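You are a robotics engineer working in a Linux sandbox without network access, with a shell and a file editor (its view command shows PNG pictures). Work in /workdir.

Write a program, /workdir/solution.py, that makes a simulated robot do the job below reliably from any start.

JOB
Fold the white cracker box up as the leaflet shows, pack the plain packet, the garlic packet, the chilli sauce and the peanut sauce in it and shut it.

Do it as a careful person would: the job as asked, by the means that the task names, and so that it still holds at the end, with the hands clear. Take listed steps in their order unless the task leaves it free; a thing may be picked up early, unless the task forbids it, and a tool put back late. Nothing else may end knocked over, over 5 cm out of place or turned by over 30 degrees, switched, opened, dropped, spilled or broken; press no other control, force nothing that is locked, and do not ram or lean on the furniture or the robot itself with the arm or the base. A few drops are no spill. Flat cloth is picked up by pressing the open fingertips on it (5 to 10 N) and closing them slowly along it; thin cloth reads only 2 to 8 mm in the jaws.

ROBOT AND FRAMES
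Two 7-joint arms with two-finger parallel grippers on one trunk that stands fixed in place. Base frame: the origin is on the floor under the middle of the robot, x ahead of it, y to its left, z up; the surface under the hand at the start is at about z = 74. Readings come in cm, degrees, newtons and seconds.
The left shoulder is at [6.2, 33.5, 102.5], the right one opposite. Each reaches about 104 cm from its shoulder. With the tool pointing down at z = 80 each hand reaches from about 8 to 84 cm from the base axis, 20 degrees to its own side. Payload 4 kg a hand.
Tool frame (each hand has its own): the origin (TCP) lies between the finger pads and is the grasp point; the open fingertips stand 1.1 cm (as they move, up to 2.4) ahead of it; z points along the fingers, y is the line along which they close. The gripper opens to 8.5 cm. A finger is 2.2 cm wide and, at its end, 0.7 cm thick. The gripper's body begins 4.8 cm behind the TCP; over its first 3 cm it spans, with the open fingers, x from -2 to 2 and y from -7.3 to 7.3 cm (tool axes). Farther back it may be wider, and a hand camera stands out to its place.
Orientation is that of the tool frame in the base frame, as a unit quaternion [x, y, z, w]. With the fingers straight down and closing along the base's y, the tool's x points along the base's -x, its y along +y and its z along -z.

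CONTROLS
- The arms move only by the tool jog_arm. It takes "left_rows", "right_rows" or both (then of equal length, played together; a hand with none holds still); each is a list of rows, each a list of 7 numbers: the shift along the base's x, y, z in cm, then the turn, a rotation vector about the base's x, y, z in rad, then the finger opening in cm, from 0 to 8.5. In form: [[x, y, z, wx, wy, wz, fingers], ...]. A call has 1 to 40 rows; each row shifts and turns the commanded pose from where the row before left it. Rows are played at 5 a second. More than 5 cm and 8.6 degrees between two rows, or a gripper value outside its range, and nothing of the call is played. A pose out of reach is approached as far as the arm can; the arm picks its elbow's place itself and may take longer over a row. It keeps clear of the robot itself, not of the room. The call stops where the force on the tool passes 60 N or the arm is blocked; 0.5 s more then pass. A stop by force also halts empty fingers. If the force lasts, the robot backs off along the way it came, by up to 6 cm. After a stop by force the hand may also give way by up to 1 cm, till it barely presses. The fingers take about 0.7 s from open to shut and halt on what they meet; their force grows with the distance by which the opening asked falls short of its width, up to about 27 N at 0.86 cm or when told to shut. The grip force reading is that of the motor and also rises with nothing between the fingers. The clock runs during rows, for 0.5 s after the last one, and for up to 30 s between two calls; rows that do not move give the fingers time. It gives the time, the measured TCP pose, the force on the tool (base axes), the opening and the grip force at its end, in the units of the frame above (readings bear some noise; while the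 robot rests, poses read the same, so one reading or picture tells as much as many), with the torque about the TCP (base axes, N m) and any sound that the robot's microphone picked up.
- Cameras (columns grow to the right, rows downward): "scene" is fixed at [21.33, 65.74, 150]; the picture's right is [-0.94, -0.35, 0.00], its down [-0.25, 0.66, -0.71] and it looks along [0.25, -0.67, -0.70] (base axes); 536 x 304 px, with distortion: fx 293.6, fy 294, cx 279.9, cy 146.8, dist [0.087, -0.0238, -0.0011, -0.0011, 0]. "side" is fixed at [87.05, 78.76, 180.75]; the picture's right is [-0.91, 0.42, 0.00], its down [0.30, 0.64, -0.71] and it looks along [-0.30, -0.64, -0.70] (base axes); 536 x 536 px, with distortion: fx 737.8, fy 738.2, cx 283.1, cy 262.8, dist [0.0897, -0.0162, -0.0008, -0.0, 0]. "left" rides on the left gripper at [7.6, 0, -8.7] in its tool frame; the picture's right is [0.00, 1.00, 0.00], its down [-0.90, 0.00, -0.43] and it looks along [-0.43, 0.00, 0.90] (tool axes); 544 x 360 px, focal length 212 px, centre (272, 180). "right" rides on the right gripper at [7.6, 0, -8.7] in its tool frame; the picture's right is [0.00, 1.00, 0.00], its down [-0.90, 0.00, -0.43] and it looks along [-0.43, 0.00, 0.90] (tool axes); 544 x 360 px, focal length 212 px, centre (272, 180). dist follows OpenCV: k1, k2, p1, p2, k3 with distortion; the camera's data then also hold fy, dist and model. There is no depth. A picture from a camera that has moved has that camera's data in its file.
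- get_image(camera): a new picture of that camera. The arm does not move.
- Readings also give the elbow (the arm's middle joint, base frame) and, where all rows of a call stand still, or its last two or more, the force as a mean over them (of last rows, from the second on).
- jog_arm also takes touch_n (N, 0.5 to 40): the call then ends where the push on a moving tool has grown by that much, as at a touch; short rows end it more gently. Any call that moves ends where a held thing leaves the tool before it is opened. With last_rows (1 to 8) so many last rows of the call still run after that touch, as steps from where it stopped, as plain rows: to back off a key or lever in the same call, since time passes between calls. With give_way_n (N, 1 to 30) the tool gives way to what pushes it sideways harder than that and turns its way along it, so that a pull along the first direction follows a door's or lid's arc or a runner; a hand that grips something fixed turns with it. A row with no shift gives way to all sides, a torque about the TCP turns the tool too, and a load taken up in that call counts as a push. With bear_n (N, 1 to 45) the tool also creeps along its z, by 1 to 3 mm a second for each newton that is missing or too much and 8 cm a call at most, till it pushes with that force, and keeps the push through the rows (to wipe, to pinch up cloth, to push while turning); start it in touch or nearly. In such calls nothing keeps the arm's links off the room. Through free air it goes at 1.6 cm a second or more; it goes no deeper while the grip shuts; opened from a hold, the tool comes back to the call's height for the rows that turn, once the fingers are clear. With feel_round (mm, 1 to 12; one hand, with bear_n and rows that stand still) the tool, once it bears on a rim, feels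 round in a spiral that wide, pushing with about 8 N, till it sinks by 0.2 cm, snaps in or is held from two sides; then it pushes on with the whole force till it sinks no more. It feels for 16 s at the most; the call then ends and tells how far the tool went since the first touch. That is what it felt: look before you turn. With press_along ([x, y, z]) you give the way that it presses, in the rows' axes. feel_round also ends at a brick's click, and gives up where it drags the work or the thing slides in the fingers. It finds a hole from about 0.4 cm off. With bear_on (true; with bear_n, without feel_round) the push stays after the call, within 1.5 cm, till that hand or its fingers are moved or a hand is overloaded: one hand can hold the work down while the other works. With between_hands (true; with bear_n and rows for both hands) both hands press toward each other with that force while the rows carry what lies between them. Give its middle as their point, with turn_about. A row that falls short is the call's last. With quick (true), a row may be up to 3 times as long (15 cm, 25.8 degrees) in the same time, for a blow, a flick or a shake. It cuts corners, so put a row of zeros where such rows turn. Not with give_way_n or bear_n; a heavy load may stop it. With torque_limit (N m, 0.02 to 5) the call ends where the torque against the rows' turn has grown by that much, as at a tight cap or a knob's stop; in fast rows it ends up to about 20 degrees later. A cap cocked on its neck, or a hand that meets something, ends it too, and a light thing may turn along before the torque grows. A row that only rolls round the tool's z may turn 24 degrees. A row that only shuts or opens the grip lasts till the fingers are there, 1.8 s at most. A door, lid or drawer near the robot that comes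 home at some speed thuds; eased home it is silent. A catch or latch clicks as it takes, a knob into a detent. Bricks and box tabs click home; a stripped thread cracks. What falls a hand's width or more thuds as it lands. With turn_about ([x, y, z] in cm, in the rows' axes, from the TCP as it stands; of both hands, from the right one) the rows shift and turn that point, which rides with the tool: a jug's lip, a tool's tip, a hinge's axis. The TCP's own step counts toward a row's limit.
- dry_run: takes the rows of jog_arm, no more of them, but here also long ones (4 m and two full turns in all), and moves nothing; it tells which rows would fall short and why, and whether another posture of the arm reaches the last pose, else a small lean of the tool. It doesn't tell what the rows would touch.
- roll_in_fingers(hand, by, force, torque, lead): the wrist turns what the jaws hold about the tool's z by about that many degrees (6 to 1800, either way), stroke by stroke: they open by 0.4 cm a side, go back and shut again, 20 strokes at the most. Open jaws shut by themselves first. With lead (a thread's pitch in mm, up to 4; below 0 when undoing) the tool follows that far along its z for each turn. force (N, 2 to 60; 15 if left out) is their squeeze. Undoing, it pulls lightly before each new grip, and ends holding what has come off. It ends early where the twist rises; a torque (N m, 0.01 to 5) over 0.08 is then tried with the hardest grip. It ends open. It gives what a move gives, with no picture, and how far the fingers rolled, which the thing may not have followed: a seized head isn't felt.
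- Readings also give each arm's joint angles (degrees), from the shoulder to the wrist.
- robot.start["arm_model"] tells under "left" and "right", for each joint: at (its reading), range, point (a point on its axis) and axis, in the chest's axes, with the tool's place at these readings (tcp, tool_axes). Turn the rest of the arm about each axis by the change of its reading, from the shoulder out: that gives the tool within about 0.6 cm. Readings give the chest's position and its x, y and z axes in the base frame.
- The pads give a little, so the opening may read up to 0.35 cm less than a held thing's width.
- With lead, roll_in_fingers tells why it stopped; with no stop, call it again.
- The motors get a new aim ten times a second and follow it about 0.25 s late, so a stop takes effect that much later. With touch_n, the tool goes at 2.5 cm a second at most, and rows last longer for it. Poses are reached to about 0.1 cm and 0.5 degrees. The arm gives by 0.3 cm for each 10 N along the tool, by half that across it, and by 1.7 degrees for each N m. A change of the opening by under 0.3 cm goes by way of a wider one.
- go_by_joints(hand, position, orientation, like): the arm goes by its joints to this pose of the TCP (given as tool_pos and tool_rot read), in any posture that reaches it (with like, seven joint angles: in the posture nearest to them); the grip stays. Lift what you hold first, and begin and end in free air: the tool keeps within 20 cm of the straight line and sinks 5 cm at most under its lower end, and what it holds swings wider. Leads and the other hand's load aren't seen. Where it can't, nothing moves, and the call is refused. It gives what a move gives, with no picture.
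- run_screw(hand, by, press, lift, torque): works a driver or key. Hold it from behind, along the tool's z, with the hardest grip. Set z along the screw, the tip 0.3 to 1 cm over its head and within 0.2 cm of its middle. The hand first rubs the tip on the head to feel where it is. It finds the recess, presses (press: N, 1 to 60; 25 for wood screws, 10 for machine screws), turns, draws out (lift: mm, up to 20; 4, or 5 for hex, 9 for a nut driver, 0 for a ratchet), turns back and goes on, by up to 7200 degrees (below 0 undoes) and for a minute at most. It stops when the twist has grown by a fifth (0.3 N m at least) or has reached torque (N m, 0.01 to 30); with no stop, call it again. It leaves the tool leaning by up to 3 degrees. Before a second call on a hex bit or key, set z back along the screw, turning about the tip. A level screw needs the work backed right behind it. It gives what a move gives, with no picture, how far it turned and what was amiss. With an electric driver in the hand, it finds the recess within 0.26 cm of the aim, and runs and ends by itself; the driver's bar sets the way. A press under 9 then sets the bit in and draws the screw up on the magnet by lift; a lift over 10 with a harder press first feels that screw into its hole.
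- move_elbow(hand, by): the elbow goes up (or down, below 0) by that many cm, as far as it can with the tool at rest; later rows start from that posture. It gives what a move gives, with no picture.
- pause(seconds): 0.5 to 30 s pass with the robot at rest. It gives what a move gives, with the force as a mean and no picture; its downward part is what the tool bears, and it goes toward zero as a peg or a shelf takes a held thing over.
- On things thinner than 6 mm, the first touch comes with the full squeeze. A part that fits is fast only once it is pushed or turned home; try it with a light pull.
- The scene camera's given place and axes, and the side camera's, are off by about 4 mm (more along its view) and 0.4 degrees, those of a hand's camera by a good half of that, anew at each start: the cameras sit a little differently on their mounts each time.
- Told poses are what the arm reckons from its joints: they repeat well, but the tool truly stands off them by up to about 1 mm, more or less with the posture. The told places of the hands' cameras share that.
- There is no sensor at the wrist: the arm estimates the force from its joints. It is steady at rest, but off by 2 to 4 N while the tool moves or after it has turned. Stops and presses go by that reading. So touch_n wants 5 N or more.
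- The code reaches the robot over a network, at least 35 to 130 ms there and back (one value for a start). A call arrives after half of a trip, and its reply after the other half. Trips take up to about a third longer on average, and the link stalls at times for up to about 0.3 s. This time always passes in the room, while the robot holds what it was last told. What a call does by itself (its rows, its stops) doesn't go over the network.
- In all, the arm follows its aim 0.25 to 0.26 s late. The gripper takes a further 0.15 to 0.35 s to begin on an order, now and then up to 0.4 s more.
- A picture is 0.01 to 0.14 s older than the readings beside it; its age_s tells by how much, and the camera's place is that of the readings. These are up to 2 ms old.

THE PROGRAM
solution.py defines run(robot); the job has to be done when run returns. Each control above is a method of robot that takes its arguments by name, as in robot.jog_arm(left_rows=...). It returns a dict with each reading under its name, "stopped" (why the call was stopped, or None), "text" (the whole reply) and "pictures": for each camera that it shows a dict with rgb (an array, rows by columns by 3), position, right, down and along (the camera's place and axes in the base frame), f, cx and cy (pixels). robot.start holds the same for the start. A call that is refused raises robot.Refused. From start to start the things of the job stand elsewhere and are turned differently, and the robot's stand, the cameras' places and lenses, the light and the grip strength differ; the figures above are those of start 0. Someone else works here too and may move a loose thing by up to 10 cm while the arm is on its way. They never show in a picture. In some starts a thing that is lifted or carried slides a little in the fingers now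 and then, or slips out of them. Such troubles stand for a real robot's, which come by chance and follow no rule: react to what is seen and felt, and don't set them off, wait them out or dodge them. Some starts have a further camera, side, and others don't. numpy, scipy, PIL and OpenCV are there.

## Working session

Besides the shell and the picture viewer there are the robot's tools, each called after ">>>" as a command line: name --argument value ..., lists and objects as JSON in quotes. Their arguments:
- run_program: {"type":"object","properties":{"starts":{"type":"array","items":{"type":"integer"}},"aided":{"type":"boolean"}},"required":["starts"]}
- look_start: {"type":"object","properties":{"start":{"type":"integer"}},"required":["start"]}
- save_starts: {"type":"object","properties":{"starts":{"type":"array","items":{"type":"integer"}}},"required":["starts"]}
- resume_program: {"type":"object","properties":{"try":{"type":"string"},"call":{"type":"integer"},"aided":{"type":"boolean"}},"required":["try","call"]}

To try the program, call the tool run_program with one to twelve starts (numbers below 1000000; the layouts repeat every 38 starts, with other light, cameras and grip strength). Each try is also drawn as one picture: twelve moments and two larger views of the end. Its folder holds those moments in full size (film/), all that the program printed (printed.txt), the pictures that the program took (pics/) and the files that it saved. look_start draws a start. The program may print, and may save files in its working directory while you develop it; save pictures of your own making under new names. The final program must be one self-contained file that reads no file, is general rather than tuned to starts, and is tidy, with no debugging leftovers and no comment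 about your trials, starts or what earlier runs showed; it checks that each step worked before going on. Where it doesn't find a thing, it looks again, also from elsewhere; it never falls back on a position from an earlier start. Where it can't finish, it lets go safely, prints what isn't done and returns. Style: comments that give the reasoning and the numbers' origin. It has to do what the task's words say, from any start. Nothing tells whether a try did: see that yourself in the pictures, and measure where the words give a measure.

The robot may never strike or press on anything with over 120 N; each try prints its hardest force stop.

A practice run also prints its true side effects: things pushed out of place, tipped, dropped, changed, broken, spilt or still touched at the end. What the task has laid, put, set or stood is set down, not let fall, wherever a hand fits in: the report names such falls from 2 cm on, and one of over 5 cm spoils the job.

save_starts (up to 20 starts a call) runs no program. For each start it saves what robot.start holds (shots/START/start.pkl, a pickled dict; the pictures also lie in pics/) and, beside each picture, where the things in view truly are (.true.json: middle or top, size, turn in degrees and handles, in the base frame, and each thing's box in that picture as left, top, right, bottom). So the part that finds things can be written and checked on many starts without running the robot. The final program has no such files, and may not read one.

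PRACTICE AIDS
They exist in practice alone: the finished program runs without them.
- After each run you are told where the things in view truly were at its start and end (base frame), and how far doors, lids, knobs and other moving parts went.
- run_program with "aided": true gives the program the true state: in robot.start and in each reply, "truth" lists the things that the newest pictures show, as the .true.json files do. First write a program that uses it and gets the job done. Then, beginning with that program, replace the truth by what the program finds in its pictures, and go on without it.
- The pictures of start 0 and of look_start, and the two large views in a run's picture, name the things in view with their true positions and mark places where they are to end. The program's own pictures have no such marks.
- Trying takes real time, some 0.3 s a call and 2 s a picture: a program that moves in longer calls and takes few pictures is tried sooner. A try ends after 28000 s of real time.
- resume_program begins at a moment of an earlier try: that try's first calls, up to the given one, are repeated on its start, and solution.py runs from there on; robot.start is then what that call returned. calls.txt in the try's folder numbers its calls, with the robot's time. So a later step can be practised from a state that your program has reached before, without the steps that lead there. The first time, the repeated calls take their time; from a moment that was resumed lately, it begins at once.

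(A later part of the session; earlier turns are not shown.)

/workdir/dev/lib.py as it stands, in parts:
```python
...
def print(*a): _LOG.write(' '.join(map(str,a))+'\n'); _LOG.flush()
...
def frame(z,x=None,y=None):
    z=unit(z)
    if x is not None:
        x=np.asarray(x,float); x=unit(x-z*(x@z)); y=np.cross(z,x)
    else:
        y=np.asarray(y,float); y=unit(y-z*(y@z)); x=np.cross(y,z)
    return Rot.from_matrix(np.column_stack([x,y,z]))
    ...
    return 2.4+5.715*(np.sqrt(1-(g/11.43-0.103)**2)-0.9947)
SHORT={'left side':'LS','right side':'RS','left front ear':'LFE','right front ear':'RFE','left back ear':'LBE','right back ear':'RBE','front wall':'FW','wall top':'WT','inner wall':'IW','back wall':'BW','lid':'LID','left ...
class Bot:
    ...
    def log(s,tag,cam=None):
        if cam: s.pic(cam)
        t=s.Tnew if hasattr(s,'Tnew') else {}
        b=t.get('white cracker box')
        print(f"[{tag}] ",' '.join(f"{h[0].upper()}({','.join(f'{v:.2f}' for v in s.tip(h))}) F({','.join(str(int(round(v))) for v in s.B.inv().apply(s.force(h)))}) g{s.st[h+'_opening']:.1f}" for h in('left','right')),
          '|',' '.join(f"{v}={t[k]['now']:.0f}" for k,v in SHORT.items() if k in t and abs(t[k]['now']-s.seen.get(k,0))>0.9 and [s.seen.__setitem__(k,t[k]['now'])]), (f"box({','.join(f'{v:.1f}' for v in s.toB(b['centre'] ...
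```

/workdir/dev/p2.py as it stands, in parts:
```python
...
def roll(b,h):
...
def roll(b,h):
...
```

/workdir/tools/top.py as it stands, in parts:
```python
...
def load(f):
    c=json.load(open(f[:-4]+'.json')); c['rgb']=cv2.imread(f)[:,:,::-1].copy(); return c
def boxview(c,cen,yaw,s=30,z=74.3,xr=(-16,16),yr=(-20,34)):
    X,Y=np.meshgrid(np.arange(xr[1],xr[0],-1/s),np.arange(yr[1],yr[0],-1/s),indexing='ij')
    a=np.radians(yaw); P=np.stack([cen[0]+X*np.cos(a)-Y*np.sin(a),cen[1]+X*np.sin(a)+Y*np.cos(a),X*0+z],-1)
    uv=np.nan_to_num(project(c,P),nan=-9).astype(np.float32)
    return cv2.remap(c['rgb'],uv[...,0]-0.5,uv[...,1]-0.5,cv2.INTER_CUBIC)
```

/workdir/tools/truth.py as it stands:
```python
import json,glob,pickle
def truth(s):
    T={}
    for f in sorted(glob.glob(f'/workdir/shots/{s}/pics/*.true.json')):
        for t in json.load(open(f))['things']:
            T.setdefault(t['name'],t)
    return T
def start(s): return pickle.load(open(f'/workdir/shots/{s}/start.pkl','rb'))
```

View /workdir/view/a.png

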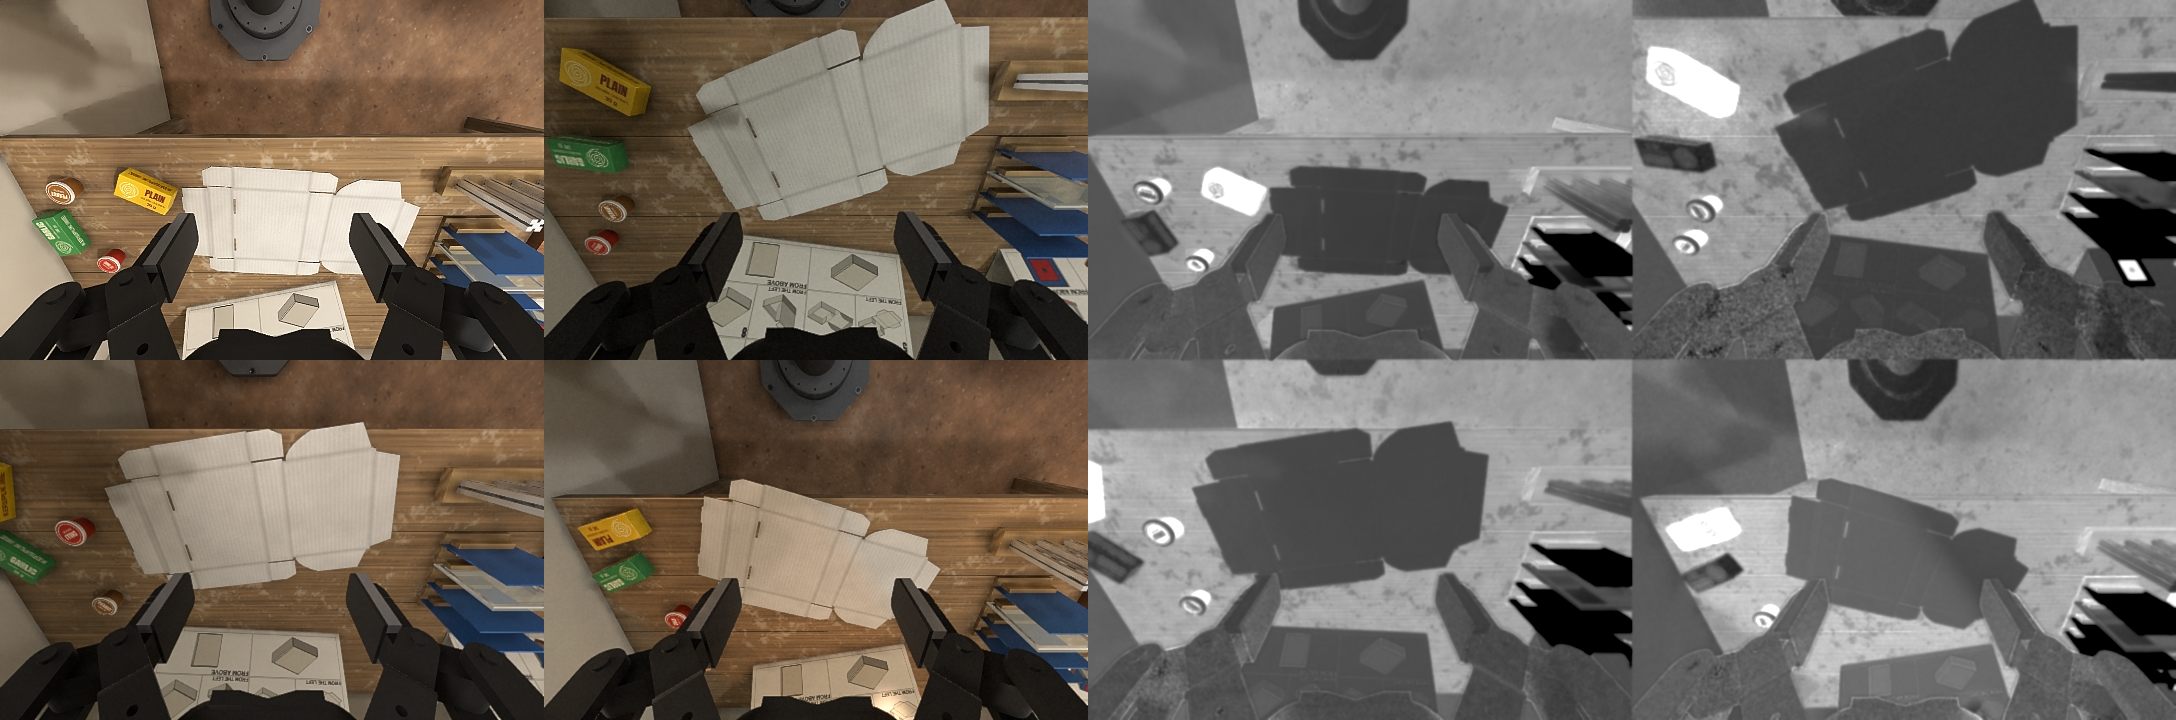

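```bash
cd /workdir && cat > tools/avg.py <<'E'
import sys; sys.path.insert(0,'/workdir/tools')
from truth import *; from top import *
S=20; acc=[];accc=[]; ref=None
for s in [16,8]+list(range(2,38)):
    st=start(s); T=truth(s); b=T['white cracker box']; c=st['pictures']['left']
    im=boxview(c,b['centre'],b['yaw'],s=S,z=74.3,xr=(-17,17),yr=(-21,35)).astype(np.float32)
    l=np.log(im+4); q=l[...,0]-l[...,2]; lum=im.mean(2); card=np.median(q[250:430,600:800]); cl=np.median(lum[250:430,600:800])
    q=np.clip((q-card)/0.6,0,1); dark=cv2.dilate((cv2.blur(lum,(15,15))<0.22*cl).astype(np.uint8),np.ones((25,25)))
    if dark[40:-40,40:-40].mean()>0.01: continue
    if ref is None: ref=q
    M=np.eye(2,3,dtype=np.float32); m=np.zeros_like(dark); m[25:-25,30:-30]=1
    try: _,M=cv2.findTransformECC(ref,q,M,cv2.MOTION_AFFINE,(3,50,1e-5),m,5)
    except Exception as e: continue
    print(s,M.round(3).ravel())
    acc.append((cv2.warpAffine(q,M,q.shape[::-1],flags=cv2.WARP_INVERSE_MAP|1),M)); accc.append(cv2.warpAffine(im/cl,M,q.shape[::-1],flags=cv2.WARP_INVERSE_MAP|1))
Mm=np.mean([a[1] for a in acc],0); q=np.median([a[0] for a in acc],0).astype(np.float32); im=np.median(accc,0).astype(np.float32)
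q=cv2.warpAffine(q,Mm,q.shape[::-1]); im=cv2.warpAffine(im,Mm,q.shape[::-1])
q=(q+q[::-1])/2
np.save('/workdir/view/q.npy',q)
cs,_=cv2.findContours((q<0.4).astype(np.uint8),0,1); c=max(cs,key=cv2.contourArea); p=cv2.approxPolyDP(c,1.6,True)[:,0]
print([(round(17-(v+.0)/S,2),round(35-(u+.0)/S,2)) for u,v in p.tolist() if v<17*S+5])
cv2.imwrite('/workdir/view/a.png',np.clip(im[:,:,::-1]*200,0,255).astype(np.uint8))
E
python3 tools/avg.py
```

```text
6 [ 1.  0. -0.  0.  1. -0.]
10 [ 9.830e-01 -9.000e-03  9.736e+00  1.100e-02  9.850e-01 -1.304e+00]
24 [ 1.000e+00 -2.000e-03 -7.811e+00  1.000e-02  1.002e+00 -3.015e+00]
29 [ 0.999  0.004 -3.124  0.006  0.999  1.539]
30 [ 1.004e+00  4.000e-03 -8.326e+00  5.000e-03  1.001e+00  2.347e+00]
36 [ 0.991  0.005 -0.668  0.004  0.992 -2.163]
37 [ 0.998 -0.009 -2.541  0.014  0.998 -7.801]
[(7.4, 32.4), (3.45, -18.35), (4.0, -18.65), (6.6, -18.65), (7.4, -18.35), (8.9, -18.35), (9.2, -18.1), (9.45, -14.35), (9.4, -13.6), (9.5, -13.3), (9.65, -13.15), (9.85, -13.25), (9.85, -13.65), (10.0, -13.85), (13.15, -13.9), (13.4, -13.7), (14.3, -11.95), (14.4, -10.6), (14.3, -9.85), (14.35, -8.0), (14.5, -7.8), (14.6, -5.4), (14.5, -4.8), (14.5, -0.9), (14.6, -0.75), (14.5, 0.4), (14.5, 5.6), (14.6, 6.6), (14.55, 7.65), (14.35, 8.2), (14.35, 11.35), (13.6, 13.05), (13.25, 13.45), (9.9, 13.55), (9.7, 13.2), (9.45, 13.35), (9.6, 13.6), (9.75, 13.55), (10.4, 13.9), (11.2, 14.55), (12.5, 16.35), (13.25, 17.9), (13.3, 25.95), (13.1, 26.25), (9.45, 27.75), (9.35, 28.25), (8.7, 28.75), (7.65, 32.25)]
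```

View /workdir/view/a.png

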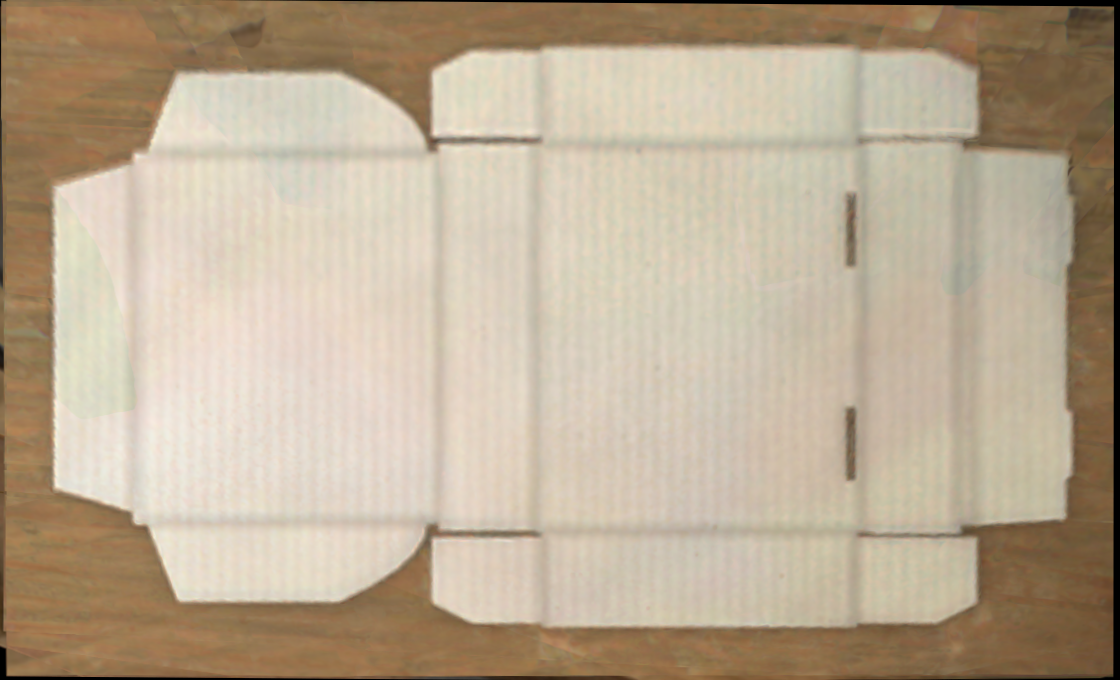

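```bash
mkdir -p /workdir/src && cd /workdir && cat > src/00_head.py <<'E'
"""Fold the cracker box, pack the four goods in it and shut it.

Lengths are cm, angles degrees, forces newtons. Most places are given in the box's
frame: the origin lies on the table under the middle of the box's floor, y points to
the lid, z up, and x to the side that is farther from the robot.
"""
import cv2
import numpy as np
from scipy.optimize import least_squares
from scipy.spatial.transform import Rotation as Rot

EX, EY, UP = np.eye(3)
DOWN = -UP
TABLE_Z = 74.0      # height of the surface under the hands, as the job states it
HANDS = ('left', 'right')


class Trouble(Exception):
    """A step did not work and could not be put right."""


def vec(*parts):
    return np.array(parts, float)


def unit(v):
    return np.asarray(v, float) / np.linalg.norm(v)


def cs(angle):
    return np.cos(np.radians(angle)), np.sin(np.radians(angle))


def wrap(angle, period=360.0):
    return (angle + period / 2) % period - period / 2


def turn(axis, angle):
    return Rot.from_rotvec(unit(axis) * np.radians(angle))


def tool(fingers, camera):
    """Orientation with the fingers along one direction and the camera towards another."""
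    z = unit(fingers)
    x = unit(camera - z * (camera @ z))
    return Rot.from_matrix(np.column_stack([x, np.cross(z, x), z]))


class Frame:
    """A place and a heading on the table."""

    def __init__(self, x, y, yaw):
        self.pose = vec(x, y, yaw)
        self.origin = vec(x, y, TABLE_Z)
        self.yaw = yaw
        self.rot = turn(UP, yaw)

    def world(self, points):
        return self.origin + self.rot.apply(points)

    def local(self, points):
        return self.rot.inv().apply(np.asarray(points) - self.origin)


E
cat > src/10_model.py <<'E'
# ---------------------------------------------------------------------------------------
# The blank. Its measures were read off pictures of the flat card.
# ---------------------------------------------------------------------------------------

CARD = 0.3          # thickness; the creases lie at half of it
SIDE_X, SIDE_LEN = 9.65, 4.85
EAR_Y = 7.8
FRONT_Y, TOP_Y, INNER_Y, TABS_Y = -8.15, -12.97, -13.64, -18.2
BACK_Y, LID_Y, FLAP_Y, FLAP_LEN = 8.17, 12.98, 28.23, 4.1
WING_X, WING_LEN = 9.19, 4.1
WALL_TOP = 5.1      # height of the folded walls
NEAR, FAR = -1, 1   # the sign of x on the two sides of the box


def _strip(y0, half0, y1, half1):
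    return [(-half0, y0), (half0, y0), (half1, y1), (-half1, y1)]


def _panels():
    """name: (parent, point on the crease, direction away from it, convex outline)"""
    panels = {
        'floor': (None, None, None, _strip(FRONT_Y, SIDE_X, BACK_Y, SIDE_X)),
        'front': ('floor', EY * FRONT_Y, -EY, _strip(TOP_Y, 9.6, FRONT_Y, 9.6)),
        'top': ('front', EY * TOP_Y, -EY, _strip(INNER_Y, 9.45, TOP_Y, 9.45)),
        'inner': ('top', EY * INNER_Y, -EY, _strip(TABS_Y, 9.1, INNER_Y, 9.4)),
        'back': ('floor', EY * BACK_Y, EY, _strip(BACK_Y, 9.6, LID_Y, 9.6)),
        'lid': ('back', EY * LID_Y, EY, _strip(LID_Y, 9.25, FLAP_Y, 9.25)),
        'flap': ('lid', EY * FLAP_Y, EY, _strip(FLAP_Y, 8.8, FLAP_Y + FLAP_LEN, 7.6)),
    }
    for s in (NEAR, FAR):
        def mirrored(points):
            return [(s * x, y) for x, y in points]
        edge = SIDE_X + SIDE_LEN
        panels['side', s] = ('floor', EX * s * SIDE_X, EX * s, mirrored(
            [(SIDE_X, -EAR_Y), (edge, -EAR_Y), (edge, EAR_Y), (SIDE_X, EAR_Y)]))
        panels['front ear', s] = (('side', s), -EY * EAR_Y, -EY, mirrored(
            [(9.9, -EAR_Y), (14.3, -EAR_Y), (14.3, -11.8), (13.3, -13.7), (9.9, -13.7)]))
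        panels['back ear', s] = (('side', s), EY * EAR_Y, EY, mirrored(
            [(9.9, EAR_Y), (14.3, EAR_Y), (14.3, 11.4), (13.3, 13.4), (9.9, 13.4)]))
        panels['wing', s] = ('lid', EX * s * WING_X, EX * s, mirrored(
            [(WING_X, 13.4), (10.4, 13.9), (11.2, 14.6), (12.5, 16.4), (13.25, 17.9),
             (13.25, 26.1), (WING_X, 27.6)]))
    return panels


PANELS = _panels()


def card_faces(frame, angles):
    """Both faces of every panel in the base frame, for the given crease angles."""
    moved, faces = {None: (frame.rot.as_matrix(), frame.origin)}, {}
    for name, (parent, crease, outward, outline) in PANELS.items():
        rot, shift = moved[parent]
        if angles.get(name):
            fold = turn(np.cross(outward, UP), angles[name]).as_matrix()
            pivot = crease + UP * CARD / 2
            rot, shift = rot @ fold, shift + rot @ (pivot - fold @ pivot)
        moved[name] = rot, shift
        flat = np.array([[(x, y, z) for x, y in outline] for z in (0.0, CARD)])
        faces[name] = flat @ rot.T + shift
    return faces


def lid_point(back, lid, along, inside=0.0):
    """(y, z) of a point of the lid, so far from its crease and so far off its inner face."""
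    (c1, s1), (c2, s2) = cs(back), cs(back + lid)
    wall = LID_Y - BACK_Y
    return (BACK_Y + wall * c1 + along * c2 - inside * s2,
            CARD / 2 + wall * s1 + along * s2 + inside * c2)


E
cat > src/20_vision.py <<'E'
# ---------------------------------------------------------------------------------------
# Seeing. Ratios of the colour channels do not change in shadow: log(R/B) is about 0.6
# higher on the wooden table than on the white card, whatever the light's cast.
# ---------------------------------------------------------------------------------------

# Where the open or shut fingers can be in a hand camera's picture (columns, rows).
OWN_FINGERS = np.array([[(0, 360), (0, 275), (120, 250), (160, 200), (200, 205), (195, 300),
                         (349, 300), (344, 205), (384, 200), (424, 250), (544, 275), (544, 360)],
                        [(0, 360), (0, 330), (130, 285), (215, 250), (245, 205), (260, 205),
                         (284, 205), (299, 205), (329, 250), (414, 285), (544, 330), (544, 360)]])
MAP_STEP = 0.5      # cell size of the views from above
MAP_X, MAP_Y = np.meshgrid(np.arange(10, 110, MAP_STEP), np.arange(-70, 100, MAP_STEP),
                           indexing='ij')
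MAP = np.dstack([MAP_X, MAP_Y, np.full_like(MAP_X, TABLE_Z)])


class View:
    """A picture with its camera. `mount` corrects a hand camera's told place."""

    def __init__(self, picture, hand=None, opening=0.0, mount=None):
        self.hand, self.told = hand, picture
        self.mount = np.zeros(6) if mount is None else mount
        self.axes = np.array([picture['right'], picture['down'], picture['along']], float)
        self.focal = vec(picture['f'], picture.get('fy') or picture['f'])
        self.centre = vec(picture['cx'], picture['cy'])
        log = np.log(cv2.GaussianBlur(picture['rgb'].astype(np.float32), (0, 0), 0.7) + 4)
        # Channels: warmth, redness (green against the mean of red and blue), brightness.
        self.colour = np.dstack([log[..., 0] - log[..., 2],
                                 (log[..., 0] + log[..., 2]) / 2 - log[..., 1], log.mean(2)])
        if hand:
            own = np.zeros(log.shape[:2], np.uint8)
            cv2.fillPoly(own, list(OWN_FINGERS[slice(1, 2) if opening < 1 else slice(0, 1)]), 1)
            if 1 <= opening < 8:
                own[200:] = 1
            self.colour[own > 0] = np.nan

    def place(self, mount=None):
        mount = self.mount if mount is None else mount
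        return (self.told['position'] + mount[:3] @ self.axes,
                Rot.from_rotvec(np.radians(mount[3:])).as_matrix() @ self.axes)

    def project(self, points, mount=None):
        eye, axes = self.place(mount)
        local = (points - eye) @ axes.T
        depth = np.where(local[..., 2] > 1, local[..., 2], np.nan)
        x, y = local[..., 0] / depth, local[..., 1] / depth
        if self.told.get('dist') is not None:
            k1, k2, p1, p2, k3 = self.told['dist']
            r = x * x + y * y
            r = np.where(r < 2.2, r, np.nan)    # farther out the lens formula folds back
            gain = 1 + k1 * r + k2 * r ** 2 + k3 * r ** 3
            x, y = (x * gain + 2 * p1 * x * y + p2 * (r + 2 * x * x),
                    y * gain + p1 * (r + 2 * y * y) + 2 * p2 * x * y)
        return np.stack([x, y], -1) * self.focal + self.centre

    def sample(self, pixels):
        """Colours at a two-dimensional array of pixels; NaN where nothing is seen."""
        at = np.nan_to_num(pixels - 0.5, nan=-9).astype(np.float32)
        return cv2.remap(self.colour, at[..., 0], at[..., 1], cv2.INTER_LINEAR,
                         borderValue=(np.nan,) * 3)

    def at(self, points):
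        return self.sample(self.project(points))


def paint(polygons):
    """Mask on the map's grid of polygons given in the base frame."""
    mask = np.zeros(MAP_X.shape, np.uint8)
    for polygon in polygons:
        cells = (polygon[:, :2] - MAP[0, 0, :2]) / MAP_STEP
        cv2.fillConvexPoly(mask, np.round(cells[:, ::-1] * 16).astype(np.int32), 1, shift=4)
    return mask


def footprint(frame, angles):
    return paint(faces[1] for faces in card_faces(frame, angles).values())


def grown(mask, by):
    size = 2 * int(round(by / MAP_STEP)) + 1
    return cv2.dilate(mask, cv2.getStructuringElement(cv2.MORPH_ELLIPSE, (size, size)))


def search_blank(view):
    """Rough pose of the flat blank anywhere in a view, and how well it matches (0 to 1)."""
    warmth = view.at(MAP + UP * CARD)[::2, ::2, 0]
    known = np.isfinite(warmth)
    if known.sum() < 500:
        return None, 0.0
    low, high = np.percentile(warmth[known], (12, 85))
    pale = np.nan_to_num(np.clip(2.5 * ((low + high) / 2 - warmth) / (high - low), -1, 1))
    reach, best = 37, (None, 0.0)   # the blank with its border lies within 37 of the origin
    pale = np.pad(pale.astype(np.float32), reach)
    middle = np.array(MAP_X.shape) // 4
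    for yaw in np.arange(-180, 180, 3.0):
        inside = footprint(Frame(*MAP[2 * middle[0], 2 * middle[1], :2], yaw), {})
        border = grown(inside, 2.5) - inside
        # Card inside and wood all round weigh the same, so a white wall scores nothing.
        pattern = cv2.blur(inside / inside.sum() - border / border.sum(), (2, 2))[::2, ::2] * 2
        pattern = pattern[middle[0] - reach:middle[0] + reach + 1,
                          middle[1] - reach:middle[1] + reach + 1]
        score = cv2.matchTemplate(pale, pattern.astype(np.float32), cv2.TM_CCORR)
        i, j = np.unravel_index(score.argmax(), score.shape)
        if score[i, j] > best[1]:
            best = Frame(*MAP[2 * i, 2 * j, :2], yaw), float(score[i, j])
    return best


def _rim_samples():
    """Points about 0.7 apart on every panel's outline, as weights of its corners."""
    weights = {}
    for name, (_, _, _, outline) in PANELS.items():
        corners, eye = np.array(outline), np.eye(len(outline))
        at, along = [], []
        for a in range(len(corners)):
            b = (a + 1) % len(corners)
            count = int(np.linalg.norm(corners[b] - corners[a]) / 0.7)
            for t in (np.arange(count) + 1) / (count + 1):
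                at.append(eye[a] * (1 - t) + eye[b] * t)
                along.append((eye[b] - eye[a]) / np.linalg.norm(corners[b] - corners[a]))
        weights[name] = np.array(at), np.array(along)
    return weights


RIM = _rim_samples()
RIM_PANEL = [name for name, (at, _) in RIM.items() for _ in at]


def rim_points(faces):
    return np.concatenate([RIM[name][0] @ both for name, both in faces.items()], axis=1)


def behind_card(eye, points, faces):
    """Which of the rays from the eye through the points meet the card."""
    rays, hit = points - eye, np.zeros(len(points), bool)
    for both in faces.values():
        for face in both:
            sides = rays @ np.cross(face - eye, np.roll(face, -1, 0) - eye).T
            hit |= (sides > 0).all(1) | (sides < 0).all(1)
    return hit


def skyline(view, faces):
    """The rim samples that bound the box in a view: index, face, pixel, outward normal."""
    eye, _ = view.place()
    points = rim_points(faces)
    along = np.concatenate([RIM[name][1] @ both[0] for name, both in faces.items()])
    middles = np.array([faces[name].mean((0, 1)) for name in RIM_PANEL])
    out = np.cross(points[0] - eye, along)
    out *= (np.sign(((points[0] - middles) * out).sum(1)) / np.linalg.norm(out, axis=1))[:, None]
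    face = (((points[1] - points[0]) * out).sum(1) > 0).astype(int)
    index = np.arange(len(face))
    points = points[face, index]
    pixels = view.project(points)
    tangent = view.project(points + along * 0.1) - pixels
    normal = tangent[:, ::-1] * (1, -1) / np.linalg.norm(tangent, axis=1)[:, None]
    normal *= np.sign(((view.project(points + out * 0.1) - pixels) * normal).sum(1))[:, None]
    keep = np.isfinite(normal).all(1)
    for beyond in (0.08, 0.6):
        keep &= ~behind_card(eye, points + out * beyond, faces)
    return index[keep], face[keep], pixels[keep], normal[keep]


def card_edges(view, faces, reach):
    """Where card gives way to wood within `reach` pixels of the expected skyline."""
    index, face, pixels, normal = skyline(view, faces)
    if not len(index):
        return index, face, pixels, normal, np.zeros(0, bool), np.zeros(0, bool)
    steps = np.arange(-reach - 3, reach + 3.1, 0.5)
    colour = view.sample(pixels[:, None] + steps[:, None] * normal[:, None])
    warmth, light = colour[..., 0], colour[..., 2]
    count = len(steps) - 12

    def band(values, start):
        return sum(values[:, start + k:start + k + count] for k in range(6)) / 6
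    rise = band(warmth, 7) - band(warmth, 0)
    seen = np.isfinite(rise[:, count // 2])
    # The other hand is as colourless as card, but much darker than the wood beside it.
    rise = np.where(band(light, 0) > band(light, 7) - 0.45, np.nan_to_num(rise), 0)
    best = np.clip((rise - 0.004 * np.abs(steps[6:-6])).argmax(1), 1, count - 2)
    rows = np.arange(len(best))
    before, peak, after = (rise[rows, best + k] for k in (-1, 0, 1))
    found = (peak > 0.2) & (peak >= before) & (peak >= after)
    offset = steps[best + 6] + 0.25 * (before - after) / np.minimum(before - 2 * peak + after, -1e-6)
    return index, face, pixels + offset[:, None] * normal, normal, found, seen


def fit_box(views, frame, angles, loose=(), calibrate=False, reaches=(12, 6, 3, 3)):
    """Fit the box's outline to views of one moment.

    `loose` names crease angles to measure as well; with `calibrate` the mounts of the hand
    cameras are corrected in place. Gives frame, angles and, for each panel, the number of
    its rim samples that were matched and that were in view.
    """
    loose, angles = list(loose), dict(angles)
    mounts = {v.hand: v.mount for v in views if v.hand} if calibrate else {}
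    start = np.r_[frame.pose, BLEED, [angles.get(n, 0.0) for n in loose], *mounts.values()]
    prior = np.r_[start[:4 + len(loose)], np.zeros(6 * len(mounts))]
    # Spreads: pose, bleed (pixels), angles, and mounts as the job gives them (0.25, 0.25).
    spread = np.r_[3, 3, 8, 0.3, [30] * len(loose), [0.25] * 6 * len(mounts)]

    def unpack(p):
        angles.update(zip(loose, p[4:]))
        return (card_faces(Frame(*p[:3]), angles),
                dict(zip(mounts, p[4 + len(loose):].reshape(-1, 6))))

    def misses(p):
        faces, trial = unpack(p)
        points = rim_points(faces)
        return [((view.project(points[face, index], trial.get(view.hand)) - pixels) * normal)
                .sum(1) + p[3] for view, (index, face, pixels, normal, _, _) in zip(views, edges)]

    def residuals(p):
        return np.r_[*[np.nan_to_num(m[e[4]]) for m, e in zip(misses(p), edges)],
                     (p - prior) / spread]

    p = start
    for reach in reaches:
        edges = [card_edges(view, unpack(p)[0], reach) for view in views]
        p = least_squares(residuals, p, loss='cauchy', f_scale=reach / 5, x_scale=spread,
                          max_nfev=15).x
        for hand, mount in unpack(p)[1].items():
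            mounts[hand][:] = mount
    tally = {name: np.zeros(2, int) for name in PANELS}
    for miss, (index, _, _, _, found, seen) in zip(misses(p), edges):
        for i, good, visible in zip(index, found & (np.abs(miss) < 1.5), seen):
            tally[RIM_PANEL[i]] += (good, visible)
    return Frame(*p[:3]), angles, tally


BLEED = 0.5     # pixels by which bright card seems to reach beyond its edge


E
cat > tools/src.py <<'E'
import glob,sys
sys.path.insert(0,'/workdir/tools')
exec(''.join(open(f).read() for f in sorted(glob.glob('/workdir/src/*.py'))))
from truth import truth,start
np.set_printoptions(precision=2,suppress=True,linewidth=200)
def truepose(T):
    b=T['white cracker box']; p={k.replace('white cracker box ',''):np.array(v['pivot'][:2]) for k,v in T.items() if 'pivot' in v}
    yaw=b['yaw']
    if 'inner wall' in p and 'lid' in p: d=p['lid']-p['inner wall']; yaw=np.degrees(np.arctan2(d[1],d[0]))-90
    return vec(*b['centre'][:2],yaw)
E
cat > tools/t1.py <<'E'
from src import *
import time
for s in range(40):
    st=start(s); tp=truepose(truth(s)); t=time.time()
    sc=View(st['pictures']['scene']); f,q=search_blank(sc); t1=time.time()-t
    L=View(st['pictures']['left'],'left',8.5); f2,q2=search_blank(L)
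    t=time.time(); g,_,ta=fit_box([L],f,{},calibrate=True)
    print(s,'scene %.2f'%q,f.pose-tp,'hand %.2f'%q2,f2.pose-tp,'fit',g.pose-tp,sum(ta.values()),L.mount,'%.1f %.1f'%(t1,time.time()-t))
E
cd tools && python3 t1.py
```

```text
0 scene 0.77 [-0.6  1.   2. ] hand 0.72 [-0.6 -1.  -1. ] fit [ 0.11 -0.04  0.21] [166 183] [ 0.01 -0.04  0.08  0.16 -0.4  -0.02] 0.1 0.1
1 scene 0.88 [-0.1 -0.2  1. ] hand 0.74 [-0.1 -0.2 -2. ] fit [-0.06  0.2  -0.27] [130 155] [-0.   -0.03  0.27 -0.41 -0.08 -0.03] 0.1 0.1
2 scene 0.68 [ 1.   -1.4  -0.61] hand 0.61 [ 0.   -0.4  -0.61] fit [ 0.41  0.09 -0.01] [135 150] [-0.01 -0.01  0.59  0.09  0.06  0.02] 0.1 0.1
3 scene 0.82 [0.4  0.1  0.67] hand 0.65 [-0.6   0.1   0.67] fit [0.16 0.25 0.26] [140 151] [-0.   -0.01  0.8   0.42  0.01  0.01] 0.1 0.1
4 scene 0.78 [-0.1   0.8  -0.96] hand 0.71 [-0.1  -0.2  -0.96] fit [ 0.21 -0.06 -0.2 ] [158 168] [ 0.   -0.04  0.18  0.02 -0.24 -0.03] 0.1 0.1
5 scene 0.85 [-0.6  0.3  0. ] hand 0.77 [-0.6 -0.7  0. ] fit [ 0.38 -0.    0.14] [166 181] [ 0.   -0.04  0.22  0.47 -0.01 -0.  ] 0.1 0.1
6 scene 0.70 [-0.1  -1.3  -0.16] hand 0.82 [-0.1  -0.3  -0.16] fit [0.32 0.23 0.28] [173 184] [-0.01 -0.04  0.19  0.03 -0.34 -0.03] 0.1 0.1
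7 scene 0.87 [-0.6  -0.4  -0.65] hand 0.75 [-0.6  -0.4  -0.65] fit [ 0.2   0.37 -0.15] [155 173] [-0.   -0.04  0.26  0.21 -0.09 -0.04] 0.1 0.1
8 scene 0.79 [-0.7 -0.9 -1. ] hand 0.82 [-0.7  0.1 -1. ] fit [-0.15  0.22 -0.  ] [178 199] [-0.01 -0.03  0.4   0.05 -0.38 -0.03] 0.1 0.1
9 scene 0.76 [0.3 0.5 2. ] hand 0.73 [-0.7 -0.5 -1. ] fit [ 0.16 -0.21 -0.36] [149 169] [ 0.   -0.03  0.2   0.06 -0.02 -0.01] 0.1 0.1
10 scene 0.83 [ 0.2 -0.1 -1. ] hand 0.67 [ 0.2 -0.1  2. ] fit [ 0.69 -0.14 -0.32] [146 162] [ 0.   -0.   -0.    0.36  0.02  0.01] 0.1 0.1
11 scene 0.84 [-0.3  -0.4  -1.07] hand 0.82 [-0.3   0.6  -1.07] fit [ 0.33  0.41 -0.17] [177 186] [-0.   -0.03  0.06  0.37 -0.02 -0.01] 0.1 0.1
12 scene 0.83 [ 0.5  -0.8   0.82] hand 0.64 [-1.5  -0.8  -2.18] fit [-0.08 -0.24 -0.04] [139 145] [-0.    0.03 -0.06  0.44  0.    0.  ] 0.1 0.1
13 scene 0.85 [-0.7  -0.4  -1.23] hand 0.65 [-0.7  -0.4  -1.23] fit [-0.05  0.3  -0.31] [147 154] [-0.   -0.02  0.9   0.1  -0.06 -0.03] 0.1 0.1
14 scene 0.85 [-0.2  -2.   -0.46] hand 0.60 [-0.2   0.   -0.46] fit [ 0.45  0.05 -0.01] [126 133] [-0.01  0.   -0.02  0.33 -0.06 -0.03] 0.1 0.1
15 scene 0.90 [-1.2  0.2  0. ] hand 0.77 [-0.2 -0.8  0. ] fit [-0.01  0.01  0.38] [165 180] [ 0.   -0.04  0.21  0.   -0.29 -0.03] 0.1 0.1
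16 scene 0.78 [ 0.3 -0.5  1. ] hand 0.80 [-0.7 -0.5 -2. ] fit [ 0.11  0.03 -0.15] [168 186] [-0.   -0.02  0.41  0.05 -0.05 -0.02] 0.1 0.1
17 scene 0.68 [ 0.5 -1.6 -1. ] hand 0.76 [-0.5 -0.6 -1. ] fit [ 0.42  0.15 -0.06] [162 175] [-0.01  0.03 -0.07  0.05 -0.23 -0.04] 0.1 0.1
18 scene 0.80 [0.1 0.2 1. ] hand 0.76 [ 0.1 -0.8  1. ] fit [ 0.07 -0.03 -0.43] [164 185] [ 0.   -0.02  0.38  0.26 -0.27 -0.03] 0.1 0.1
19 scene 0.71 [-0.1 -1.7  0. ] hand 0.83 [-0.1 -0.7  0. ] fit [0.12 0.32 0.16] [194 209] [-0.01 -0.02  0.04  0.06 -0.35 -0.03] 0.1 0.1
20 scene 0.74 [ 0.1  -0.1   1.75] hand 0.68 [ 0.1  -0.1  -1.25] fit [-0.14 -0.06  0.21] [123 142] [-0.   -0.01  0.01 -0.09 -0.2  -0.03] 0.1 0.1
21 scene 0.75 [-0.3  -0.3  -0.24] hand 0.77 [-0.3  -0.3  -0.24] fit [ 0.03  0.11 -0.12] [176 191] [-0.   -0.02  0.59 -0.02 -0.06 -0.03] 0.1 0.1
22 scene 0.73 [-0.4  -0.7   0.07] hand 0.68 [-0.4  -0.7   0.07] fit [ 0.33 -0.18  0.01] [149 167] [-0.    0.03 -0.2   0.26 -0.25 -0.03] 0.1 0.1
23 scene 0.74 [ 0.3  -0.4   1.73] hand 0.62 [ 0.3  -0.4  -1.27] fit [-0.1   0.16 -0.2 ] [118 126] [-0.   -0.03  0.17 -0.2  -0.41 -0.02] 0.1 0.1
24 scene 0.85 [-0.2  0.   1. ] hand 0.82 [-0.2  0.   1. ] fit [ 0.16  0.34 -0.09] [168 183] [-0.   -0.03  0.33  0.12 -0.2  -0.04] 0.1 0.1
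25 scene 0.71 [ 0.5 -0.5  1.8] hand 0.63 [-0.5 -0.5 -1.2] fit [ 0.3  -0.01  0.13] [147 153] [-0.   -0.01  0.73  0.09  0.06  0.03] 0.1 0.1
26 scene 0.81 [0.6 0.  1. ] hand 0.83 [-0.4  0.   1. ] fit [ 0.43  0.11 -0.08] [177 192] [-0.   -0.03  0.32  0.22 -0.08 -0.03] 0.1 0.1
27 scene 0.83 [-0.1  -0.3  -0.89] hand 0.80 [-0.1  -0.3  -0.89] fit [ 0.45  0.33 -0.02] [165 178] [-0.   -0.03  0.06  0.08 -0.08 -0.03] 0.1 0.1
28 scene 0.83 [-0.3   0.    0.64] hand 0.77 [0.7  0.   0.64] fit [ 0.36 -0.05 -0.24] [148 167] [ 0.   -0.04  0.25 -0.07 -0.06 -0.03] 0.1 0.1
29 scene 0.67 [ 0.1   0.3  -0.05] hand 0.80 [-0.9  -0.7  -0.05] fit [0.18 0.   0.13] [188 209] [ 0.   -0.03  0.39  0.05 -0.18 -0.04] 0.1 0.1
30 scene 0.86 [-0.7  0.4  0. ] hand 0.76 [-0.7 -0.6  0. ] fit [0.12 0.24 0.38] [181 201] [ 0.   -0.03  0.49  0.01 -0.32 -0.03] 0.1 0.1
31 scene 0.86 [-0.4  -0.3   1.02] hand 0.63 [-0.4  -0.3  -1.98] fit [-0.36 -0.12 -0.05] [114 130] [-0.    0.03 -0.28 -0.03  0.    0.  ] 0.1 0.1
32 scene 0.82 [-0.8  -0.4   2.21] hand 0.67 [-0.8  -0.4  -0.79] fit [0.47 0.02 0.14] [138 155] [-0.   -0.   -0.01  0.48 -0.1  -0.03] 0.1 0.1
33 scene 0.85 [0.4  0.2  0.89] hand 0.66 [-0.6  -0.8   0.89] fit [ 0.2  -0.25 -0.05] [146 159] [ 0.   -0.01  0.88  0.31 -0.12 -0.03] 0.1 0.1
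34 scene 0.78 [-0.6  -1.9   0.66] hand 0.65 [-0.6   0.1   0.66] fit [ 0.33 -0.14 -0.22] [143 155] [-0.01 -0.03  0.48  0.43 -0.03 -0.02] 0.1 0.1
35 scene 0.79 [ 1.  -0.9  1.4] hand 0.73 [-1.   0.1  1.4] fit [0.31 0.29 0.18] [158 168] [-0.01 -0.02  0.07  0.73 -0.35 -0.03] 0.1 0.1
36 scene 0.80 [-0.2 -1.4  1. ] hand 0.82 [-0.2 -0.4  1. ] fit [ 0.39 -0.16  0.08] [170 189] [-0.01  0.01 -0.04  0.04  0.02  0.01] 0.1 0.1
37 scene 0.74 [-0.8  -0.3  -1.58] hand 0.74 [ 0.2  -0.3   1.42] fit [ 0.39  0.19 -0.07] [152 165] [-0.   -0.04  0.3   0.24 -0.08 -0.03] 0.1 0.1
38 scene 0.65 [0.4 0.  2. ] hand 0.58 [ 0.4  0.  -1. ] fit [ 0.16 -0.05  0.4 ] [110 120] [ 0.    0.01 -0.02 -0.09 -0.08 -0.03] 0.1 0.1
39 scene 0.87 [-0.1 -1.2 -2. ] hand 0.72 [-0.1 -0.2  1. ] fit [-0.14 -0.05 -0.14] [145 151] [-0.01 -0.03  0.28 -0.25 -0.25 -0.04] 0.1 0.1
```

```bash
cd /workdir && cat > src/30_arms.py <<'E'
# ---------------------------------------------------------------------------------------
# Moving.
# ---------------------------------------------------------------------------------------

FINGER_HALF = 1.1       # half the width of a finger, along the tool's x
FINGER_BACK = 0.75      # thickness of a fingertip, along the tool's y
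WRIST_LENGTH = 31.0     # from the wrist's centre to the TCP
ARM_REACH = 73.0        # from the shoulder to the wrist's centre, with the arm stretched
LINK_RADIUS = 7.0


def tips_ahead(opening):
    """How far the fingertips stand ahead of the TCP: they swing on links 5.7 long."""
    return 2.4 + 5.715 * (np.sqrt(1 - (opening / 11.43 - 0.103) ** 2) - 0.9947)


class Pose:
    def __init__(self, position, rot, opening=0.0):
        self.position, self.rot, self.opening = np.asarray(position, float), rot, opening

    def moved(self, by=(0, 0, 0), opening=None):
        return Pose(self.position + by, self.rot, self.opening if opening is None else opening)


class Chain:
    """Kinematics of one arm; joint angles in radians."""

    def __init__(self, start, hand):
        model, chest = start['arm_model'][hand], np.array(start['chest position'])
        axes = np.array(start['chest axes'])
        self.zero, self.limit = np.radians(model['at']), np.radians(model['range'])
        self.points = np.array(model['point']) @ axes + chest
        self.axes = np.array([unit(a) for a in model['axis']]) @ axes
        self.tcp = np.array(model['tcp']) @ axes + chest
        self.tool = Rot.from_matrix((np.array(model['tool_axes']) @ axes).T).as_matrix()
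        self.shoulder = self.points[1]

    def forward(self, q):
        rot, shift, points, axes = np.eye(3), np.zeros(3), [], []
        steps = Rot.from_rotvec(self.axes * (q - self.zero)[:, None]).as_matrix()
        for point, axis, step in zip(self.points, self.axes, steps):
            points.append(rot @ point + shift)
            axes.append(rot @ axis)
            rot, shift = rot @ step, shift + rot @ (point - step @ point)
        return rot @ self.tcp + shift, rot @ self.tool, np.array(points), np.array(axes)

    def solve(self, pose, swivel):
        """Joint angles for a pose, elbow up, with the upper arm turned by `swivel`; or None."""
        goal = pose.rot.as_matrix()
        wrist = pose.position - WRIST_LENGTH * goal[:, 2] - self.shoulder
        heading = np.arctan2(wrist[1], wrist[0]) * self.axes[0, 2]
        q = vec(heading, 0.5, 0, 1.4, 0, 1.2, 0)
        _, rot, _, axes = self.forward(q)
        q[6] = np.arctan2(np.cross(rot[:, 0], goal[:, 0]) @ axes[6], rot[:, 0] @ goal[:, 0])
        for _ in range(40):
            tcp, rot, points, axes = self.forward(q)
            miss = np.r_[(pose.position - tcp) / 30, Rot.from_matrix(goal @ rot.T).as_rotvec(),
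                         swivel - q[2]]
            if np.abs(miss).max() < 2e-3:
                return wrap(q, 2 * np.pi)
            jacobian = np.vstack([np.cross(axes, tcp - points).T / 30, axes.T, np.eye(7)[2]])
            step = jacobian.T @ np.linalg.solve(jacobian @ jacobian.T + 1e-4 * np.eye(7), miss)
            q += step * min(1, 0.4 / np.abs(step).max())
        return None

    def body(self, q):
        """Points along the upper arm, the forearm and the wrist."""
        tcp, rot, points, _ = self.forward(q)
        knots = [points[1], points[3], points[5], tcp - 14 * rot[:, 2]]
        return np.concatenate([np.linspace(a, b, 8)[1:] for a, b in zip(knots, knots[1:])])

    def stretch(self, pose):
        return np.linalg.norm(pose.position - pose.rot.apply(UP) * WRIST_LENGTH - self.shoulder)


class Arms:
    """The robot, with the commanded poses that its relative rows add up to."""

    def __init__(self, robot):
        self.robot, self.state = robot, dict(robot.start)
        self.chain = {hand: Chain(robot.start, hand) for hand in HANDS}
        self.aim = {hand: self.pose(hand) for hand in HANDS}
        self.mount = {hand: np.zeros(6) for hand in HANDS}
        self.wall = None    # (inward normal, offset) of the wall at the table's end
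        self.heard = ''

    def pose(self, hand):
        return Pose(self.state[hand + '_tool_pos'], Rot.from_quat(self.state[hand + '_tool_rot']),
                    float(np.clip(self.state[hand + '_opening'], 0, 8.5)))

    def force(self, hand):
        return np.array(self.state[hand + '_wrist_force'], float)

    def joints(self, hand):
        return np.radians(self.state[hand + '_joint angles'])

    def call(self, name, **arguments):
        reply = getattr(self.robot, name)(**arguments)
        self.state.update(reply)
        self.heard += ''.join(line for line in reply['text'].splitlines()
                              if line.startswith('heard'))
        return reply

    def view(self, camera):
        picture = self.call('get_image', camera=camera)['pictures'][camera]
        if camera in HANDS:
            return View(picture, camera, self.pose(camera).opening, self.mount[camera])
        return View(picture)

    def wait(self, seconds):
        self.call('pause', seconds=seconds)

    def sync(self, hand):
        self.aim[hand] = self.pose(hand).moved(opening=self.aim[hand].opening)

    def jog(self, hand, *path, step=3.5, swing=8.0, still=0, **options):
        """Follow a path of poses; a stop that was not asked for raises Trouble."""
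        rows, last = [], self.aim[hand]
        for pose in path:
            shift, spin = pose.position - last.position, (pose.rot * last.rot.inv()).as_rotvec()
            count = int(max(np.linalg.norm(shift) / step, np.degrees(np.linalg.norm(spin)) / swing)
                        - 1e-6) + 1
            for opening in np.linspace(last.opening, pose.opening, count + 1)[1:]:
                rows.append([*map(float, np.r_[shift, spin] / count), float(opening)])
            last = pose
        rows += [[0.0] * 6 + [float(last.opening)]] * (still + (not rows))
        for first in range(0, len(rows), 40):
            stopped = self.call('jog_arm', **{hand + '_rows': rows[first:first + 40]},
                                **options)['stopped']
            if stopped:
                break
        self.aim[hand] = last
        if stopped or options:
            self.sync(hand)
        if stopped and 'touch_n' not in options:
            raise Trouble(f'the {hand} hand was stopped: {stopped}')
        return stopped

    def press(self, hand, force, direction, *path, still=0, **options):
        self.jog(hand, *path, still=still, bear_n=force,
                 press_along=[float(d) for d in direction], **options)

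    def leave(self, hand, by, opening=None):
        """Move out of a contact. The commanded pose lies up to 2 deeper than the measured one."""
        self.sync(hand)
        self.jog(hand, self.aim[hand].moved(by, opening))
        self.sync(hand)

    def posture(self, hand, pose):
        """The joint angles for a pose that keep best clear of limits, wall and other arm."""
        chain = self.chain[hand]
        other = HANDS[hand == 'left']
        other_body = self.chain[other].body(self.joints(other))[5:]
        best, least = None, np.inf
        for swivel in np.radians(np.arange(-60, 61, 12)):
            q = chain.solve(pose, swivel)
            if q is None:
                continue
            room = np.degrees(np.minimum(q - chain.limit[:, 0], chain.limit[:, 1] - q))
            if room.min() < 1:
                continue
            body = chain.body(q)
            apart = np.linalg.norm(body[:, None] - other_body, axis=2).min(1)
            cost = (abs(swivel) + (np.clip(20 - room, 0, None) ** 2).sum() / 100
                    + (np.clip(2 * LINK_RADIUS + 8 - apart, 0, None) ** 2).sum() / 100)
            if self.wall:
                gap = (body[:12, :2] @ self.wall[0]).min() - self.wall[1]
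                cost += max(0, LINK_RADIUS + 9 - gap) ** 2 / 10
            if cost < least:
                best, least = q, cost
        return best

    def by_joints(self, hand, pose, q):
        stopped = self.call('go_by_joints', hand=hand, position=pose.position.tolist(),
                            orientation=pose.rot.as_quat().tolist(),
                            like=np.degrees(q).tolist())['stopped']
        self.sync(hand)
        if stopped:
            raise Trouble(f'the {hand} hand was stopped: {stopped}')

    def travel(self, hand, *path, height=12.0):
        """Up to `height` over the table, across in a well-chosen posture, and down the path."""
        goal, top = path[0], TABLE_Z + height
        q = self.posture(hand, goal)
        if q is None:
            raise Trouble(f'the {hand} hand cannot reach its place')
        now = self.aim[hand]
        raised = now.moved(UP * max(0, top - now.position[2]))
        above = goal.moved(UP * max(0, top - goal.position[2]))
        if (goal.rot * now.rot.inv()).magnitude() < 0.2 and abs(q - self.joints(hand))[2] < 0.25:
            self.jog(hand, raised, above, *path)
        else:
            if raised.position[2] > now.position[2] + 0.5:
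                self.jog(hand, raised)
            self.by_joints(hand, above, q)
            self.jog(hand, above, *path)
        if np.linalg.norm(self.pose(hand).position - path[-1].position) > 1.0:
            self.sync(hand)
            raise Trouble(f'the {hand} hand fell short of its place')


E
mkdir -p dv && cat > dv/dbg.py <<'E'
import re as _re, pickle as _pk, builtins as _bi
np.set_printoptions(precision=2, suppress=True, linewidth=200)
_LOG=open('log.txt','w')
def print(*a): _LOG.write(' '.join(map(str,a))+'\n'); _LOG.flush()
SHORT={'left side':'LS','right side':'RS','left front ear':'LFE','right front ear':'RFE','left back ear':'LBE','right back ear':'RBE','front wall':'FW','wall top':'WT','inner wall':'IW','back wall':'BW','lid':'LID','left lid wing':'LW','right lid wing':'RW','lid flap':'FL'}
_D=dict(T={},new={},seen={},n=0,pics=[])
_call=Arms.call
def _take(r):
    if r.get('truth'):
        tr=r['truth']; tr=tr['things'] if isinstance(tr,dict) else tr
        _D['new']={t['name'].replace('white cracker box ',''):t for t in tr}; _D['T'].update(_D['new'])
def _dcall(self,name,**a):
    try: r=_call(self,name,**a)
    except self.robot.Refused as e: print('  REFUSED',name,str(e)[:200]); raise
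    _D['n']+=1
    for l in r.get('text','').split('\n'):
        if l and not _re.match(r'(left|right)_|chest|time|(left|right) joints allow|taken|stops so far',l): print('  TEXT',_D['n'],l[:170])
    _take(r)
    if name=='get_image':
        c=a['camera']; p=r['pictures'][c]
        _pk.dump(dict(cam=c,pic=p,truth=_D['new'],opening=r.get(c+'_opening'),mount=self.mount.get(c),joints={h:r[h+'_joint angles'] for h in HANDS},ctx=_D.get('ctx')),open('v%03d_%s.pkl'%(_D['n'],c),'wb'))
    return r
Arms.call=_dcall
def _truepose():
    T=_D['new']; b=T.get('white cracker box')
    if not b: return None
    p={k:np.array(v['pivot'][:2]) for k,v in T.items() if 'pivot' in v}; yaw=b['yaw']
    for a,c,o in(('left side','right side',0),('front wall','back wall',90)):
        if a in p and c in p: d=p[c]-p[a]; yaw=np.clip(np.degrees(np.arctan2(d[1],d[0]))-o,b['yaw']-.5,b['yaw']+.5); break
    return vec(*b['centre'][:2],yaw)
def _arms(robot):
    if 'arm_model' not in robot.start: robot.start['arm_model']=_pk.load(open('/workdir/shots/0/start.pkl','rb'))['arm_model']
    _take(robot.start)
E
cat > dv/survey.py <<'E'
def run(robot):
    _arms(robot); a=Arms(robot); f,q=search_blank(View(robot.start['pictures']['scene'])); print(f.pose,q)
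    def P(x,y,z,cam,g=8.5): return Pose(f.world([x,y,z]),f.rot*tool(DOWN,cam),g)
    a.jog('left',Pose((40,22,106),a.aim['left'].rot,8.5)); a.jog('right',Pose((42,-20,104),a.aim['right'].rot,8.5))
    t=a.state['time']
    a.wall=(vec(0,1),-48.)
    p=Pose((38,-22,104),tool(DOWN,-EY),8.5); a.by_joints('right',p,a.posture('right',p)); print('byj',a.state['time']-t,a.state['right_joint angles'])
    def go(h,p):
        t=a.state['time']
        try: a.travel(h,p); a.view(h)
        except (Trouble,robot.Refused) as e: print('T',e)
        print(h,'%.1f'%(a.state['time']-t),a.state[h+'_joint angles'],a.state[h+'_elbow'])
    go('left',P(-3,8,32,-EX)); go('left',P(0,10,32,-EY)); a.view('scene')
    a.travel('left',Pose((35,30,108),tool(DOWN,-EX),8.5))
    go('right',P(0,-3,30,-EY)); go('right',P(0,-3,30,EX))
    go('right',Pose((52,-26,100),tool(DOWN,EX),8.5))
E
cat > build <<'E'
#!/bin/bash
cd /workdir; cat src/*.py "${@/#/dv/}" > solution.py; python3 -m py_compile solution.py
E
chmod +x build; ./build dbg.py survey.py
```

```text
(no output)
```

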